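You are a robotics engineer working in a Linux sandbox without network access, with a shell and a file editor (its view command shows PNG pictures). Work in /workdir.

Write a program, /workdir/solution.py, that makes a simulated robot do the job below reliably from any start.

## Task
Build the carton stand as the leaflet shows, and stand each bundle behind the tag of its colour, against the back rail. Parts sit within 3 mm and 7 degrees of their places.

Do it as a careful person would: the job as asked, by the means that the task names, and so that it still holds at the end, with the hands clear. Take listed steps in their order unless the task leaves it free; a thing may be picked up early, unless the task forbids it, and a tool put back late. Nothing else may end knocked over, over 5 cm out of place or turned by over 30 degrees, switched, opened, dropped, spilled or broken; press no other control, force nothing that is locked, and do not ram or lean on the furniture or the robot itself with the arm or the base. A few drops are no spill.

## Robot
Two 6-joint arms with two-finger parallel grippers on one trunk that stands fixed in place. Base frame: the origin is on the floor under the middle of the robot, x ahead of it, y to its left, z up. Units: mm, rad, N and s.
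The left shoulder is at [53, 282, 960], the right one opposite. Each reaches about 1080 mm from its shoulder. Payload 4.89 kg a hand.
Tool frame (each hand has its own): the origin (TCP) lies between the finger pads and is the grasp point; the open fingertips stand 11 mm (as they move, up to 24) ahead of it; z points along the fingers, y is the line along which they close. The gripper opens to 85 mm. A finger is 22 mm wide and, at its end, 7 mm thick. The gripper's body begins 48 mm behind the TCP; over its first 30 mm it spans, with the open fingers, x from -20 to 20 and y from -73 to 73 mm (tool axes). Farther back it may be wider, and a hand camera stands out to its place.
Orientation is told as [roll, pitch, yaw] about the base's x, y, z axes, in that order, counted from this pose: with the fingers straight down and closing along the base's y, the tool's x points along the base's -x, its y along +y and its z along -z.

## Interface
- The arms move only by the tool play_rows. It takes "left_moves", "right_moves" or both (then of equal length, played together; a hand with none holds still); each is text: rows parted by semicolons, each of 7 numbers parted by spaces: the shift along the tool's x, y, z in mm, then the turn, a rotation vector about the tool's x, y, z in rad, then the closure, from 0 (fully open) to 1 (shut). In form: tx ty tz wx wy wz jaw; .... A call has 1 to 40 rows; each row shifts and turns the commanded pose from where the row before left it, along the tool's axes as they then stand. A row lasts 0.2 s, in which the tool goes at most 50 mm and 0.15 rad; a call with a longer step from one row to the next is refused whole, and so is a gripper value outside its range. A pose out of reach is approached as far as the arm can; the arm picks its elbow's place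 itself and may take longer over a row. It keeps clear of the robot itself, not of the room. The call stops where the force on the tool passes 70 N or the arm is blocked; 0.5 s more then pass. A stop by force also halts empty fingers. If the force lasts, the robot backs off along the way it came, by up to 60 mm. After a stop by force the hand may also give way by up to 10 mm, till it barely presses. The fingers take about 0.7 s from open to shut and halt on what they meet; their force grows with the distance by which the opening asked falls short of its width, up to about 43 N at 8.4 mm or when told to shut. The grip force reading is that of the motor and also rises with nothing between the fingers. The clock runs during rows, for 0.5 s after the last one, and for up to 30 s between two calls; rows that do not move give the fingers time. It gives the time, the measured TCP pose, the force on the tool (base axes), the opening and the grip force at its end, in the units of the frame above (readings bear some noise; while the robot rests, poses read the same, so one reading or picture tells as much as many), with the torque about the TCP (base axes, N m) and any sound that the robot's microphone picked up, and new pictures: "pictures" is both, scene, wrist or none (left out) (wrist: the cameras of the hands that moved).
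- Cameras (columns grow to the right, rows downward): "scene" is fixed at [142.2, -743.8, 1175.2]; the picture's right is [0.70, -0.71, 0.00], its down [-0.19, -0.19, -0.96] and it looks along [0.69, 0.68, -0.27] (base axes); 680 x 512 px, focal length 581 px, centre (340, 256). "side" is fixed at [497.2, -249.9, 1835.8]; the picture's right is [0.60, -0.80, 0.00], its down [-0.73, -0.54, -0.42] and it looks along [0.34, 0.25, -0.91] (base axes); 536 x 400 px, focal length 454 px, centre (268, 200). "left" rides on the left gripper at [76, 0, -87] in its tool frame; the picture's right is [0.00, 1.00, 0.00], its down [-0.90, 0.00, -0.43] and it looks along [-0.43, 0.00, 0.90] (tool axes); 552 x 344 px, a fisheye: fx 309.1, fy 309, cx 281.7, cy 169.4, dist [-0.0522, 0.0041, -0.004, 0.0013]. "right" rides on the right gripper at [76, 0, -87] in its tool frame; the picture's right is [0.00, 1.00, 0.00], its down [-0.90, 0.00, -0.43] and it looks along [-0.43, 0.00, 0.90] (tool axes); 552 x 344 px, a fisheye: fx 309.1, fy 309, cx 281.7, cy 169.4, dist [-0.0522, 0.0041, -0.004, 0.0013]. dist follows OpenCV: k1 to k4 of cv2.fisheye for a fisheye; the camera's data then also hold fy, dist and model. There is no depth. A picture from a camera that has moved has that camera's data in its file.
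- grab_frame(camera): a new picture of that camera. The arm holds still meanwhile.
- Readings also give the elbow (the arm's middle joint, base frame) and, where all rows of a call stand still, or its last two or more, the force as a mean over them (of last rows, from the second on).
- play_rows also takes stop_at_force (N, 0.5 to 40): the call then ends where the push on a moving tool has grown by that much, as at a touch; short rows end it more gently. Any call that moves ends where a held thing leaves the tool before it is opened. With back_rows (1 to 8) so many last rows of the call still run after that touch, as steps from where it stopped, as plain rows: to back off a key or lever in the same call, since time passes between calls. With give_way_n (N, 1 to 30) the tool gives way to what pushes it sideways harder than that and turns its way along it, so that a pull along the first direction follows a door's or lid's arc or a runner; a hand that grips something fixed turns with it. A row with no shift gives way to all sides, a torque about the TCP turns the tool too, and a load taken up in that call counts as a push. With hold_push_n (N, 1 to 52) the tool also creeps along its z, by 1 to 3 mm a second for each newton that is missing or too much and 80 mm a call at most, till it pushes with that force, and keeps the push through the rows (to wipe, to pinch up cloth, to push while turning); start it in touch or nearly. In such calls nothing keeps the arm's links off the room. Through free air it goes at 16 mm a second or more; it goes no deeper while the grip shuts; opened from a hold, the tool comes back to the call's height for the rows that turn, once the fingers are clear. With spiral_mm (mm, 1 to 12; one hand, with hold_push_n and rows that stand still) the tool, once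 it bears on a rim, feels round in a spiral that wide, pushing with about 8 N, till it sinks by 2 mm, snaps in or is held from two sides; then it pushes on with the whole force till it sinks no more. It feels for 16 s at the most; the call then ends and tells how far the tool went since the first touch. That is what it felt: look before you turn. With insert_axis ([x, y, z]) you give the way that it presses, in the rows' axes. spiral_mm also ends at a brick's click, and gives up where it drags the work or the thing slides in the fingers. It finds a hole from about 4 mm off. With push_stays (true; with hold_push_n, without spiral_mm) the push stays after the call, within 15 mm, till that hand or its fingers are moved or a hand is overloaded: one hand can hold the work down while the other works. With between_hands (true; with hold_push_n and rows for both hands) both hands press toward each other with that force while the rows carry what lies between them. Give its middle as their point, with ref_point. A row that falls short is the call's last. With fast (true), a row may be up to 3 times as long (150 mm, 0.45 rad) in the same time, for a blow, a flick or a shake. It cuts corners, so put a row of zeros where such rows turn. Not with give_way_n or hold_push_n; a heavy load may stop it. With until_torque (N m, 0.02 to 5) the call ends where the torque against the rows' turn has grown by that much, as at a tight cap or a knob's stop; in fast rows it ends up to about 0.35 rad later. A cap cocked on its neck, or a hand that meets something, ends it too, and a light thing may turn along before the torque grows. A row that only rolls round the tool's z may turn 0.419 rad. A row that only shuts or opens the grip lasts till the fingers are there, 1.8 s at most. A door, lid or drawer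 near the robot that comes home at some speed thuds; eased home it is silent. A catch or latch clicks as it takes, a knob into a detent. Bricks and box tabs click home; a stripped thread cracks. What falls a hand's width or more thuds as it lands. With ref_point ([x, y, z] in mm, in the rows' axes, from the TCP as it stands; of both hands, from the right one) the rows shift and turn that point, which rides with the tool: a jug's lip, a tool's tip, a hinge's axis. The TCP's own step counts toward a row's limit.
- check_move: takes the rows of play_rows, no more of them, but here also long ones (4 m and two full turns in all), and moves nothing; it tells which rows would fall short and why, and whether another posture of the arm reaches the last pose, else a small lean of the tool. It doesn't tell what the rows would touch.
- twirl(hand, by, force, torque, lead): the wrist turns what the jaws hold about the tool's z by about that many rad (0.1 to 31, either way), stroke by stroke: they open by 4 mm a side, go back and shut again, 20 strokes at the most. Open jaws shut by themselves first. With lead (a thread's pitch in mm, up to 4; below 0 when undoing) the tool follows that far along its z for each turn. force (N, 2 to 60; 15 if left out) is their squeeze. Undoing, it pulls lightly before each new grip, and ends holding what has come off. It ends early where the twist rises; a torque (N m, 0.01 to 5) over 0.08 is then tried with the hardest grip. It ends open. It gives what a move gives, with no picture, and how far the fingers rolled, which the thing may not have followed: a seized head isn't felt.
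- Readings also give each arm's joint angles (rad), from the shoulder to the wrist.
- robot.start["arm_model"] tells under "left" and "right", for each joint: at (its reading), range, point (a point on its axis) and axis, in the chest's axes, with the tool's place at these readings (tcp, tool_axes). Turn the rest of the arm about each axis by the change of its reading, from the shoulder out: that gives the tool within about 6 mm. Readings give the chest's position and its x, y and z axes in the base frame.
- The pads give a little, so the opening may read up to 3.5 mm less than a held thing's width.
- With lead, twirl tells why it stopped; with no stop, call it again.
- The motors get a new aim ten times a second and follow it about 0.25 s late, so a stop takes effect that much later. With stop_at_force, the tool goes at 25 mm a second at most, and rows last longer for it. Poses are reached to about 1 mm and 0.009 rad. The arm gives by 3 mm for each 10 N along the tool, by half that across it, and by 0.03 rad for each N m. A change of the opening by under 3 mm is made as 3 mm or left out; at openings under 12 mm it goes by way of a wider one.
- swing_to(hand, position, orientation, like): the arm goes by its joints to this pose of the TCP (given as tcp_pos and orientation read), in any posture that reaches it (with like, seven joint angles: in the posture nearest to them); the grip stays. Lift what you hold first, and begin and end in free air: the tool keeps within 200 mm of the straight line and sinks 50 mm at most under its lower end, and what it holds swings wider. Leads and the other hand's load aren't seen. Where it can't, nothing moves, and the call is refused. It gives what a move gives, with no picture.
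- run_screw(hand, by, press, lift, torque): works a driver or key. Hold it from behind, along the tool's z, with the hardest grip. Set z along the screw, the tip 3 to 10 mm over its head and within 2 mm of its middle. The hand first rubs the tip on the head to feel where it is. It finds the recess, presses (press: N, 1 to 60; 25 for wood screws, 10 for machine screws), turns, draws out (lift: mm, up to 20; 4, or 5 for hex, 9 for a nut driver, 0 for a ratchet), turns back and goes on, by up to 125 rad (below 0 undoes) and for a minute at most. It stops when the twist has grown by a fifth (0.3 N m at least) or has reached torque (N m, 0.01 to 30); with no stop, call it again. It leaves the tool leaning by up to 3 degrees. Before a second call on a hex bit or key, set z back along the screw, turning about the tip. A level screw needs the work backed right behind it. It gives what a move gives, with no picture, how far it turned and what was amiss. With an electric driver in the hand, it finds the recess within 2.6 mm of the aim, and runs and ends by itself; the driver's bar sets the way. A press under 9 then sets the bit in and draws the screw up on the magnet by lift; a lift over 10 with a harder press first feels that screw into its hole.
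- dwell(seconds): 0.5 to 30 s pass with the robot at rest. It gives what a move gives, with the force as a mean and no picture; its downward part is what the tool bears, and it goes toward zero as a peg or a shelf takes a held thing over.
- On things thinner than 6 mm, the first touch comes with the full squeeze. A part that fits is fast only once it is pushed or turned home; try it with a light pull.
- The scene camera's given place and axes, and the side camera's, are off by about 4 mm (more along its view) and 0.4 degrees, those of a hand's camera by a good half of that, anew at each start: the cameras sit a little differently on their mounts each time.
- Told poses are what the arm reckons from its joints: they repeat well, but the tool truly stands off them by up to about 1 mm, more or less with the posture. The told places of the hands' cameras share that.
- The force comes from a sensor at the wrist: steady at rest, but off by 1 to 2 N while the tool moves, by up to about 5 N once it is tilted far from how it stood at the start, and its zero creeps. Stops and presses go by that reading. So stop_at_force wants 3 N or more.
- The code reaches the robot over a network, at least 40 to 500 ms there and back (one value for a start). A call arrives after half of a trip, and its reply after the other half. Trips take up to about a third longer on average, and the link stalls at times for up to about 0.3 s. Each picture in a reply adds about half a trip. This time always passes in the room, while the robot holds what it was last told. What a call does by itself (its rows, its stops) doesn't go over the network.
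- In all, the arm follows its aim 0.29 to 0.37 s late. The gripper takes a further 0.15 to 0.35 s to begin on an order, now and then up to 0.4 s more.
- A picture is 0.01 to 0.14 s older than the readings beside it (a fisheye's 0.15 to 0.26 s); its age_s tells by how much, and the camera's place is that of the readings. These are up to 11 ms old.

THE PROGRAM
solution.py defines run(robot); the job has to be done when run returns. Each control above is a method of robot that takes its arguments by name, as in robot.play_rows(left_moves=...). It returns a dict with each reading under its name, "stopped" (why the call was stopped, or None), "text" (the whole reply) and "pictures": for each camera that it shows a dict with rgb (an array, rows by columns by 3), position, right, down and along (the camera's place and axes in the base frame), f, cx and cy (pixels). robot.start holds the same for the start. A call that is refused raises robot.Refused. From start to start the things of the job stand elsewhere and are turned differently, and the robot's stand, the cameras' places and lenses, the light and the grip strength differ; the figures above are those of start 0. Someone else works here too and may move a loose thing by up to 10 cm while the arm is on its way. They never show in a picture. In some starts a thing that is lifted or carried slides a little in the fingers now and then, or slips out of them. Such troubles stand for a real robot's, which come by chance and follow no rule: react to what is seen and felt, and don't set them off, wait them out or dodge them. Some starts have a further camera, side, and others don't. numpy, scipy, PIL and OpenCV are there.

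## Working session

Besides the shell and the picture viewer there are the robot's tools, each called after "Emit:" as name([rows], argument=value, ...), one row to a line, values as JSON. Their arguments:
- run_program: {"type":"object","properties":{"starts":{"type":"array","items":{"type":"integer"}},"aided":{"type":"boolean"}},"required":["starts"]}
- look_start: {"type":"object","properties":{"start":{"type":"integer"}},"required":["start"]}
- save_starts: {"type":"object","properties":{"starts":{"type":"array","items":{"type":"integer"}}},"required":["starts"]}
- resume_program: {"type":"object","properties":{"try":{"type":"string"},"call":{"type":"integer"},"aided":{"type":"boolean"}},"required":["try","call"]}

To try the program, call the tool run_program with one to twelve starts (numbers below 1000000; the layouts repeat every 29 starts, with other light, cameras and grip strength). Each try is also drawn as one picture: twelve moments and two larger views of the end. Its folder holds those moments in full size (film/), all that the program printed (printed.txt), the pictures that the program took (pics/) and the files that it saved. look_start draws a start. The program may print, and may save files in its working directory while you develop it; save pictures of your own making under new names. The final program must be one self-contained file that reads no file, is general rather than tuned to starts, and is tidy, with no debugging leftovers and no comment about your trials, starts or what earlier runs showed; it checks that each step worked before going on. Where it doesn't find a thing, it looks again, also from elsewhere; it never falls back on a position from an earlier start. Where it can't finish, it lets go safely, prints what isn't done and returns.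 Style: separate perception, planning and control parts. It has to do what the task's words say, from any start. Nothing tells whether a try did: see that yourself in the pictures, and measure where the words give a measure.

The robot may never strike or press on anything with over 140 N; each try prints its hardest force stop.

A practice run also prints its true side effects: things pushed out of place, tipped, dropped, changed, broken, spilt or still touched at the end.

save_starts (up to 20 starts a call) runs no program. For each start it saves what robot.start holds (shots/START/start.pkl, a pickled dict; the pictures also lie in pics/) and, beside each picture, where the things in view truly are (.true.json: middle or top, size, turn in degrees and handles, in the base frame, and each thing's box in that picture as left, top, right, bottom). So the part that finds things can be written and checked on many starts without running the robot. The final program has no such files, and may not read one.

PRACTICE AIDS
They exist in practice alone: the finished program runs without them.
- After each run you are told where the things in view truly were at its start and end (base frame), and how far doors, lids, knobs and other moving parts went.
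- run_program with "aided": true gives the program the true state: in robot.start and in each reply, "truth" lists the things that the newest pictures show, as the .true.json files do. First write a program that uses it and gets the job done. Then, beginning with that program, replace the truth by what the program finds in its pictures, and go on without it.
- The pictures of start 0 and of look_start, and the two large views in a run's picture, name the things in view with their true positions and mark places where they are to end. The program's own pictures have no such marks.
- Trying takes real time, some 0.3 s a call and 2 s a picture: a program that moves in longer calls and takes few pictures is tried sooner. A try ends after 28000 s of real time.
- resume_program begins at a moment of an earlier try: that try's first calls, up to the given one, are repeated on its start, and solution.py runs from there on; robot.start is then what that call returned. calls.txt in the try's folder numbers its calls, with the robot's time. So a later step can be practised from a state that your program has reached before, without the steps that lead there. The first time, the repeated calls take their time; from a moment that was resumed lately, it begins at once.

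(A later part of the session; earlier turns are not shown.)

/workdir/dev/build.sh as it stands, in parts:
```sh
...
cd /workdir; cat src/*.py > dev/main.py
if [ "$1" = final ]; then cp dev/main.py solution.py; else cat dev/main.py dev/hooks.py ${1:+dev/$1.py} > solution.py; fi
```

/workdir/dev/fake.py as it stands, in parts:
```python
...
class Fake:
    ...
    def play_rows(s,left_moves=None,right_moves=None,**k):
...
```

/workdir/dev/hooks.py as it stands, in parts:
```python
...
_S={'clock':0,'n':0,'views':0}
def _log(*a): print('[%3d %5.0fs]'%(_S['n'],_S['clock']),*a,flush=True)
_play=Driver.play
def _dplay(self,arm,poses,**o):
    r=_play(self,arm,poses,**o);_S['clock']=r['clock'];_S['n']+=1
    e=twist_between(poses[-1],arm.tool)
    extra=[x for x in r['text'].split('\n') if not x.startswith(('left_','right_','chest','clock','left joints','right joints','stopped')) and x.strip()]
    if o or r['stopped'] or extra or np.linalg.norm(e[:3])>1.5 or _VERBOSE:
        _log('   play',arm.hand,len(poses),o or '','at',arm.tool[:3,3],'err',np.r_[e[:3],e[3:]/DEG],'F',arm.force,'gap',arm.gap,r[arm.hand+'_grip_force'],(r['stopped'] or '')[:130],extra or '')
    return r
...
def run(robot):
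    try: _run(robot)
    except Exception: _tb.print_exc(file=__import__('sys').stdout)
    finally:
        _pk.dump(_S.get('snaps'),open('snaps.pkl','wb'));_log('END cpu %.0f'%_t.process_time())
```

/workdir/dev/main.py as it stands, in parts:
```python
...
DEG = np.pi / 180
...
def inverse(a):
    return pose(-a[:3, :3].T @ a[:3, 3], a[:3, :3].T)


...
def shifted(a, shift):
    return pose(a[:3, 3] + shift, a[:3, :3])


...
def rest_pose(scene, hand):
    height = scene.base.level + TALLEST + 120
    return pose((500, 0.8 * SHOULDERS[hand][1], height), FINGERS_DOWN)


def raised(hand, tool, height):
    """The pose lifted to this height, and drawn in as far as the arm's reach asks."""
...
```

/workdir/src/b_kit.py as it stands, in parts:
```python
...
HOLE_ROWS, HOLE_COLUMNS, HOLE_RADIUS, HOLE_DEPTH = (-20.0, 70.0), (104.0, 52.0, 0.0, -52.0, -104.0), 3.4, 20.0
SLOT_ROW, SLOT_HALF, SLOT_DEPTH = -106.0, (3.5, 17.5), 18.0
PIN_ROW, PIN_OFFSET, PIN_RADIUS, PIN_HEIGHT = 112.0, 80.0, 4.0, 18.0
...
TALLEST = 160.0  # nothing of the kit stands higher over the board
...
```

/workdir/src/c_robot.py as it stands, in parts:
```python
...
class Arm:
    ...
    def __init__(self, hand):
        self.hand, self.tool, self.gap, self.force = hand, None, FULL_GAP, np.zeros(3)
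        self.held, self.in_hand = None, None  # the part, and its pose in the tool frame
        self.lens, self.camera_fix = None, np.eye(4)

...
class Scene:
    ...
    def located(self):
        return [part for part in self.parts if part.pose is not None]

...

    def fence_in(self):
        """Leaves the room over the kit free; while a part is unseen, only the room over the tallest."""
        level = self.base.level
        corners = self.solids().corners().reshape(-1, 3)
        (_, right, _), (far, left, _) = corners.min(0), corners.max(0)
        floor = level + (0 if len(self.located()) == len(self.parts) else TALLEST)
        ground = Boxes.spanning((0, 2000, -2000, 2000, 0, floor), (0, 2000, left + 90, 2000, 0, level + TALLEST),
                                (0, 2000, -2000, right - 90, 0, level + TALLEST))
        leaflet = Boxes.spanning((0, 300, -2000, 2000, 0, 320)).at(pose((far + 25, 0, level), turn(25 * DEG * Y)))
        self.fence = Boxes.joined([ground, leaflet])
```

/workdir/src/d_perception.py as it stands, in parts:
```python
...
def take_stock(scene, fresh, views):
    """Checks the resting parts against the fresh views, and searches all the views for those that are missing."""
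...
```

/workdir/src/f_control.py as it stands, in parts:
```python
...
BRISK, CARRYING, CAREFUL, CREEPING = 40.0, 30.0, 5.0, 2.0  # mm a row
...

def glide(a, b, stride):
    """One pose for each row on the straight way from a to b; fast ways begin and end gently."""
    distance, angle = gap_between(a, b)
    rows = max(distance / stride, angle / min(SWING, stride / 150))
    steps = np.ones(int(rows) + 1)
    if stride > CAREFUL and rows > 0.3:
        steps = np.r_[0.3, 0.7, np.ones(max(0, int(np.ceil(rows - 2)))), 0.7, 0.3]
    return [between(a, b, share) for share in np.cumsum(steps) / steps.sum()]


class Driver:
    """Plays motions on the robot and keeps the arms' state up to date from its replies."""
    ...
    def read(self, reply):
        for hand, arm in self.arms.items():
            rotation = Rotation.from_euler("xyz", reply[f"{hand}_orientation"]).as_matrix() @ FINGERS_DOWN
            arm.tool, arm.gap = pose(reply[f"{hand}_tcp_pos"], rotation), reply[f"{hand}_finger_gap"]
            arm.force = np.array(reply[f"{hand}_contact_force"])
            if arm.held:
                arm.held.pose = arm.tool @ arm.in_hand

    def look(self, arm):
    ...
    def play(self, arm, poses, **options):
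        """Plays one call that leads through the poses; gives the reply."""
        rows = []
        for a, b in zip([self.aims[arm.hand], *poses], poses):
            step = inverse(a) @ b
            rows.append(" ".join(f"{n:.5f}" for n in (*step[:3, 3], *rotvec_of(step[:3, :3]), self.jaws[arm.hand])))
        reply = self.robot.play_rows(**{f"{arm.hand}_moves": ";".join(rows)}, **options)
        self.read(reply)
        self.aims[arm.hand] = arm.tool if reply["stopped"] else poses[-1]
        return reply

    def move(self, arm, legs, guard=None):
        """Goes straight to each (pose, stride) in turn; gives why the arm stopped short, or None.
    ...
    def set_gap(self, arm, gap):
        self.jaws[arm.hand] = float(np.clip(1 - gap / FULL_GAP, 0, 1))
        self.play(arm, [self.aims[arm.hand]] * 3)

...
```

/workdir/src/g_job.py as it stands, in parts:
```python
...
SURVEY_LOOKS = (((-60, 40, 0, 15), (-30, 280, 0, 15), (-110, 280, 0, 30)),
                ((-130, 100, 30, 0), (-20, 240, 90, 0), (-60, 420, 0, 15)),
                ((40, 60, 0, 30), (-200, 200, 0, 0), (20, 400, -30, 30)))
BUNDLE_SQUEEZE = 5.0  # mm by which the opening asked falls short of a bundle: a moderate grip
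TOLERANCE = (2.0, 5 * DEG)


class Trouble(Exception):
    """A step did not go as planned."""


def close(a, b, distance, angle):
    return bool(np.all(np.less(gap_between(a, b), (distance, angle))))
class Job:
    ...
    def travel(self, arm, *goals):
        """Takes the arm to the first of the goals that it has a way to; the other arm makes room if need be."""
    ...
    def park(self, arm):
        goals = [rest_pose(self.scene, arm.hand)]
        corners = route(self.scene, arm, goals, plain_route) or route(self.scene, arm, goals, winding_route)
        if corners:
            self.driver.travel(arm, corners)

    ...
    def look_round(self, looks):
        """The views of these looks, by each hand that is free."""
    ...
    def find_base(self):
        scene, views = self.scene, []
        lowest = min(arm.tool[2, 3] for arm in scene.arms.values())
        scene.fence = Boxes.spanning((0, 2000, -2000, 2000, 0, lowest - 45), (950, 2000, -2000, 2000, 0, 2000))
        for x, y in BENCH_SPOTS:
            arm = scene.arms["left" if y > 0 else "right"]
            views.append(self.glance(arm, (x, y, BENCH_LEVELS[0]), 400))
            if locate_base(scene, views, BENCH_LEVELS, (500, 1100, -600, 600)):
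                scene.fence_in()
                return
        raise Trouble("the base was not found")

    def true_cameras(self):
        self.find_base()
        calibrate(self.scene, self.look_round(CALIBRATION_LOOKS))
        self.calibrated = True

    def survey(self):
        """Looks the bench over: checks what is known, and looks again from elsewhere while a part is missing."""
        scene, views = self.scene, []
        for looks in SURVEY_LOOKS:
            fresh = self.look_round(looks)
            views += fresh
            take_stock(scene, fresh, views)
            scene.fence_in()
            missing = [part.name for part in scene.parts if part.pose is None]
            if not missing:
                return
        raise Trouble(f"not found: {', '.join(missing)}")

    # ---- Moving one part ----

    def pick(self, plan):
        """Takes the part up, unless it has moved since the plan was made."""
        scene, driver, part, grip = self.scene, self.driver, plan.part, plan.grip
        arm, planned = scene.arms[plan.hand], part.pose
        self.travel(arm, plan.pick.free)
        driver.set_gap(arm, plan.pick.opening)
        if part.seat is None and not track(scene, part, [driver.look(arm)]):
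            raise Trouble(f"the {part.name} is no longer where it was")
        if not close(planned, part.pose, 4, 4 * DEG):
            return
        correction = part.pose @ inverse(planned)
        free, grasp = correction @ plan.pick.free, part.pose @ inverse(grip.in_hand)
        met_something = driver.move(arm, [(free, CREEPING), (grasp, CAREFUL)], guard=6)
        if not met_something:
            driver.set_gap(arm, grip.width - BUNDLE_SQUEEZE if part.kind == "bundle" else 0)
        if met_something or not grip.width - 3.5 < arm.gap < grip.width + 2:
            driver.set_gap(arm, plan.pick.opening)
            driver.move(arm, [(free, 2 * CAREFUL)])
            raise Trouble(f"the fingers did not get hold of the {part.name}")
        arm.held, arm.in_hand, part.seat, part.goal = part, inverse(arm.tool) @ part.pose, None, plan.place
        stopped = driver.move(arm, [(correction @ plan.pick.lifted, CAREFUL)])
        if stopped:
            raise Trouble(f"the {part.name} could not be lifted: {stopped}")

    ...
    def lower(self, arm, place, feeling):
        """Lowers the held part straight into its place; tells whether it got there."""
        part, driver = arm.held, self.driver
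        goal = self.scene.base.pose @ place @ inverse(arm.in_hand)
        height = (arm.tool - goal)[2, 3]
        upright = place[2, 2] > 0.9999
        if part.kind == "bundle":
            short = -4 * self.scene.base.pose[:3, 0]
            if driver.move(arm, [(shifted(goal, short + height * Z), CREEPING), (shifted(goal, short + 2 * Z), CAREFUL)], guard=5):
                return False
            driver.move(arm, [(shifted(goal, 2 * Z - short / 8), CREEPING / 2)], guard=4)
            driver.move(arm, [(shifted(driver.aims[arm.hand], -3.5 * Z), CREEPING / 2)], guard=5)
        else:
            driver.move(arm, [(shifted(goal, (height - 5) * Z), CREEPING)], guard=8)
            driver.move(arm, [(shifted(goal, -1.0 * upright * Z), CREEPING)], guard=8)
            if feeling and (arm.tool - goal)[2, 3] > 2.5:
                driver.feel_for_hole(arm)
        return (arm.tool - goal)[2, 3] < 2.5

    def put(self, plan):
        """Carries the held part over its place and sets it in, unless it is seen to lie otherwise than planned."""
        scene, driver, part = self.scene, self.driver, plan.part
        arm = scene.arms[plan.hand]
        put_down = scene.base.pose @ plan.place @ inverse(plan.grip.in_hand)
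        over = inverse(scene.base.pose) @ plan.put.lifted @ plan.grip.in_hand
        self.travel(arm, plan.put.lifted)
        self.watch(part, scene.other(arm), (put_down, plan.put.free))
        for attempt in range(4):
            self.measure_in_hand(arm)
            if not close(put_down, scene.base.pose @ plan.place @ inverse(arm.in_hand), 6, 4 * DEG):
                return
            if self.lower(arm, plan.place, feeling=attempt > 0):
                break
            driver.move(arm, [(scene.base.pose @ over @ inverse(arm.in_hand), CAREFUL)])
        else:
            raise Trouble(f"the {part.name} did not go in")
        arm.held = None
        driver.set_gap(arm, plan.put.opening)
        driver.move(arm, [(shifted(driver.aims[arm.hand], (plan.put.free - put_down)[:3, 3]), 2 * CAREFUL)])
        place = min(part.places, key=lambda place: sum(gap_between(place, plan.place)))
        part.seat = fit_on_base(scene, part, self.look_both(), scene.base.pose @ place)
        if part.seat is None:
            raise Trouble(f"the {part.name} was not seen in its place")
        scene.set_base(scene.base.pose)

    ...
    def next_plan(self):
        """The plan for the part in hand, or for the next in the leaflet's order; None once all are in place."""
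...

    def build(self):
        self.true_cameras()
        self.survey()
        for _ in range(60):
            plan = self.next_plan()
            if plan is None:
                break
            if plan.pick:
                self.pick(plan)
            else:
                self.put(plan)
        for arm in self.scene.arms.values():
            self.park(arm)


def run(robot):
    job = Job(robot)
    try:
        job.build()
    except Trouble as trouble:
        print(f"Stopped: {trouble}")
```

View /workdir/dev/a.png

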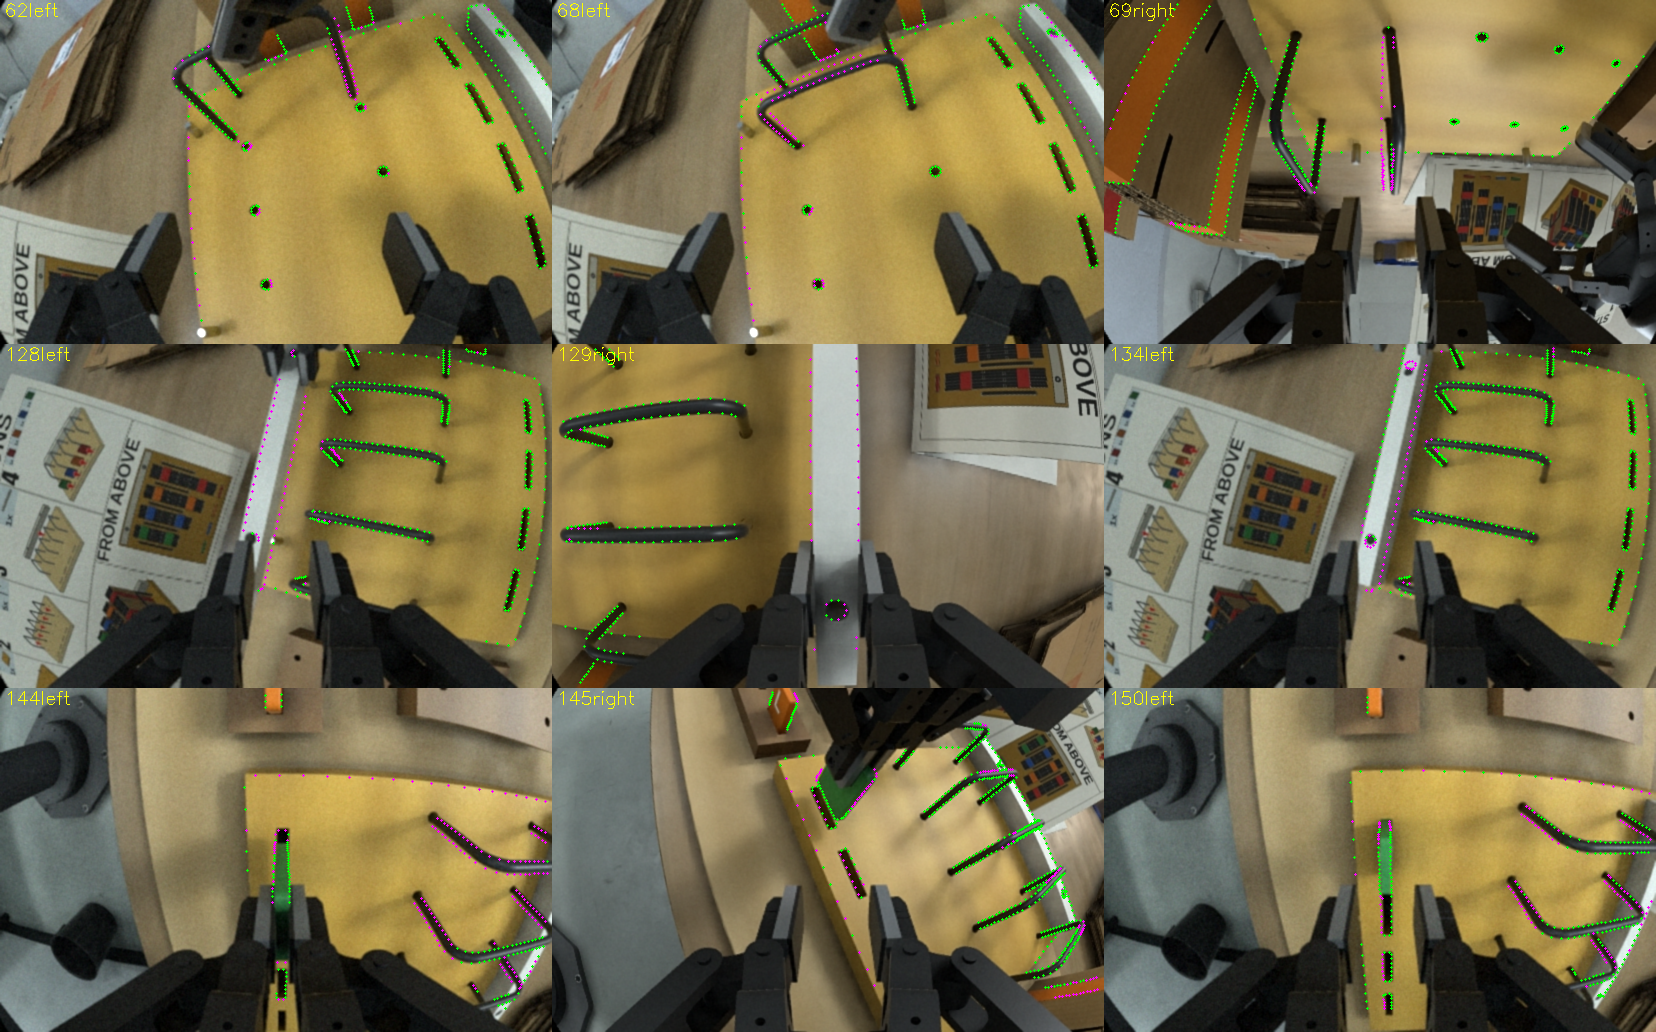

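```bash
cd /workdir; export OMP_NUM_THREADS=1; python - <<'EOF'
p='src/b_kit.py';s=open(p).read()
s=s.replace("-106.0, (3.5, 17.5), 18.0","-106.0, (3.5, 17.5), 20.0")
open(p,'w').write(s)

p='src/c_robot.py';s=open(p).read()
s=s.replace('''    def fence_in(self):
        """Leaves the room over the kit free; while a part is unseen, only the room over the tallest."""''','''    def fence_in(self, unsure=False):
        """Leaves the room over the kit free; if unsure where the parts are, only the room over the tallest."""''')
s=s.replace("floor = level + (0 if len(self.located()) == len(self.parts) else TALLEST)","floor = level + (TALLEST if unsure else 0)")
open(p,'w').write(s)

p='src/g_job.py';s=open(p).read()
s=s.replace('''                scene.fence_in()
                return
        raise Trouble("the base was not found")''','''                scene.fence_in(unsure=True)
                return
        raise Trouble("the base was not found")''')
a=s.index('    def survey(self)');b=s.index('    # ---- Moving one part')
s=s[:a]+'''    def rise(self, arm):
        """Lifts a free hand over the height of the tallest part."""
        heights = self.scene.base.level + TALLEST + np.array([50, 80, 110])
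        if arm.tool[2, 3] < heights[0] - 10 and not arm.held:
            self.travel(arm, *(raised(arm.hand, arm.tool, height) for height in heights), rest_pose(self.scene, arm.hand))

    def survey(self):
        """Looks the bench over: checks what is known, and looks again from elsewhere while a part is missing."""
        scene, views = self.scene, []
        for arm in scene.arms.values():
            self.rise(arm)
        try:
            for looks in SURVEY_LOOKS:
                scene.fence_in(unsure=True)
                fresh = self.look_round(looks)
                views += fresh
                take_stock(scene, fresh, views)
                missing = [part.name for part in scene.parts if part.pose is None]
                if not missing:
                    return
            raise Trouble(f"not found: {', '.join(missing)}")
        finally:
            scene.fence_in()

'''+s[b:]
s=s.replace('''            driver.move(arm, [(shifted(goal, -1.0 * upright * Z), CREEPING)], guard=8)''','''            driver.move(arm, [(shifted(goal, -2.0 * upright * Z), CREEPING)], guard=6)''')
s=s.replace('''        arm.held = None
        driver.set_gap(arm, plan.put.opening)
''','''        arm.held = None
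        if part.kind == "hoop":
            driver.set_gap(arm, CAGE)
        driver.set_gap(arm, plan.put.opening)
''')
s=s.replace('''TOLERANCE = (2.0, 5 * DEG)''','''CAGE = 12.5  # an opening that lets a hoop settle but not tip over in its holes
TOLERANCE = (2.2, 3 * DEG)
MOST_STEPS, MOST_TROUBLES = 70, 4''')
a=s.index('    def build(self)')
s=s[:a]+'''    def build(self):
        self.true_cameras()
        troubles, sure = 0, False
        for _ in range(MOST_STEPS):
            try:
                if not sure:
                    self.survey()
                sure, plan = True, self.next_plan()
                if plan is None:
                    break
                if plan.pick:
                    self.pick(plan)
                else:
                    self.put(plan)
            except Trouble as trouble:
                print(f"Looking again: {trouble}")
                troubles, sure = troubles + 1, False
                if troubles > MOST_TROUBLES:
                    raise
        for arm in self.scene.arms.values():
            self.park(arm)


def run(robot):
    job = Job(robot)
    try:
        job.build()
    except Trouble as trouble:
        print(f"Stopped: {trouble}")
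'''
open(p,'w').write(s)

p='src/f_control.py';s=open(p).read()
s=s.replace('''            if arm.held:
                arm.held.pose = arm.tool @ arm.in_hand
''','''            if arm.held and arm.gap < arm.held_width - 3:
                arm.held.pose, arm.held = None, None
            if arm.held:
                arm.held.pose = arm.tool @ arm.in_hand
''')
s=s.replace('''        reply = self.robot.play_rows(**{f"{arm.hand}_moves": ";".join(rows)}, **options)
        self.read(reply)
        self.aims[arm.hand] = arm.tool if reply["stopped"] else poses[-1]
''','''        carried = {each: each.held for each in self.arms.values() if each.held}
        reply = self.robot.play_rows(**{f"{arm.hand}_moves": ";".join(rows)}, **options)
        self.read(reply)
        self.aims[arm.hand] = arm.tool if reply["stopped"] else poses[-1]
        for each, part in carried.items():
            if not each.held:
                raise Trouble(f"the {part.name} slipped out of the {each.hand} hand")
''')
s=s.replace('''def glide(a, b''','''class Trouble(Exception):
    """A step did not go as planned."""


def glide(a, b''')
open(p,'w').write(s)
p='src/g_job.py';s=open(p).read()
s=s.replace('''class Trouble(Exception):
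    """A step did not go as planned."""


''','')
s=s.replace("        arm.held, arm.in_hand, part.seat, part.goal = part, inverse(arm.tool) @ part.pose, None, plan.place\n","        arm.held, arm.held_width, arm.in_hand = part, arm.gap, inverse(arm.tool) @ part.pose\n        part.seat, part.goal = None, plan.place\n")
open(p,'w').write(s)
p='src/c_robot.py';s=open(p).read()
s=s.replace("self.held, self.in_hand = None, None  # the part, and its pose in the tool frame","self.held, self.held_width, self.in_hand = None, None, None  # the part, and its pose in the tool frame")
open(p,'w').write(s)
p='dev/hooks.py';s=open(p).read()
s=s.replace('''    r=_play(self,arm,poses,**o);_S['clock']=r['clock'];_S['n']+=1
''','''    try: r=_play(self,arm,poses,**o)
    except Trouble:
        r=_S['last'];_S['n']+=1;_log('   LOST in play',arm.hand,len(poses),'at',arm.tool[:3,3],'gap',arm.gap,r['text'].replace('\\n',' | ')[-300:],r['stopped']);raise
    _S['clock']=r['clock'];_S['n']+=1
''')
s+='''
_read=Driver.read
def _dread(self,reply):
    _S['last']=reply;_read(self,reply)
Driver.read=_dread
'''
s=s.replace("        _pk.dump(","        _pk.dump(")
open(p,'w').write(s)
EOF
dev/build.sh; python dev/fake.py 7 13 & python dev/fake.py 21 10; wait
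```

```text
7 ok sim 577 calls 189 pics 87 parks 9 cpu 27 (np.float64(0.91), 'red tag')
21 ok sim 587 calls 191 pics 87 parks 12 cpu 30 (np.float64(0.92), 'red tag')
10 ok sim 564 calls 186 pics 87 parks 8 cpu 24 (np.float64(0.94), 'green tag')
Looking again: the left arm has no clear way
Looking again: the left arm has no clear way
Looking again: the left arm has no clear way
Looking again: the left arm has no clear way
Looking again: the left arm has no clear way
13 TROUBLE the left arm has no clear way after ['orange bundle'] sim 572 calls 181 pics 96 parks 12 cpu 45 (np.float64(2.4), 'blue tag')
```

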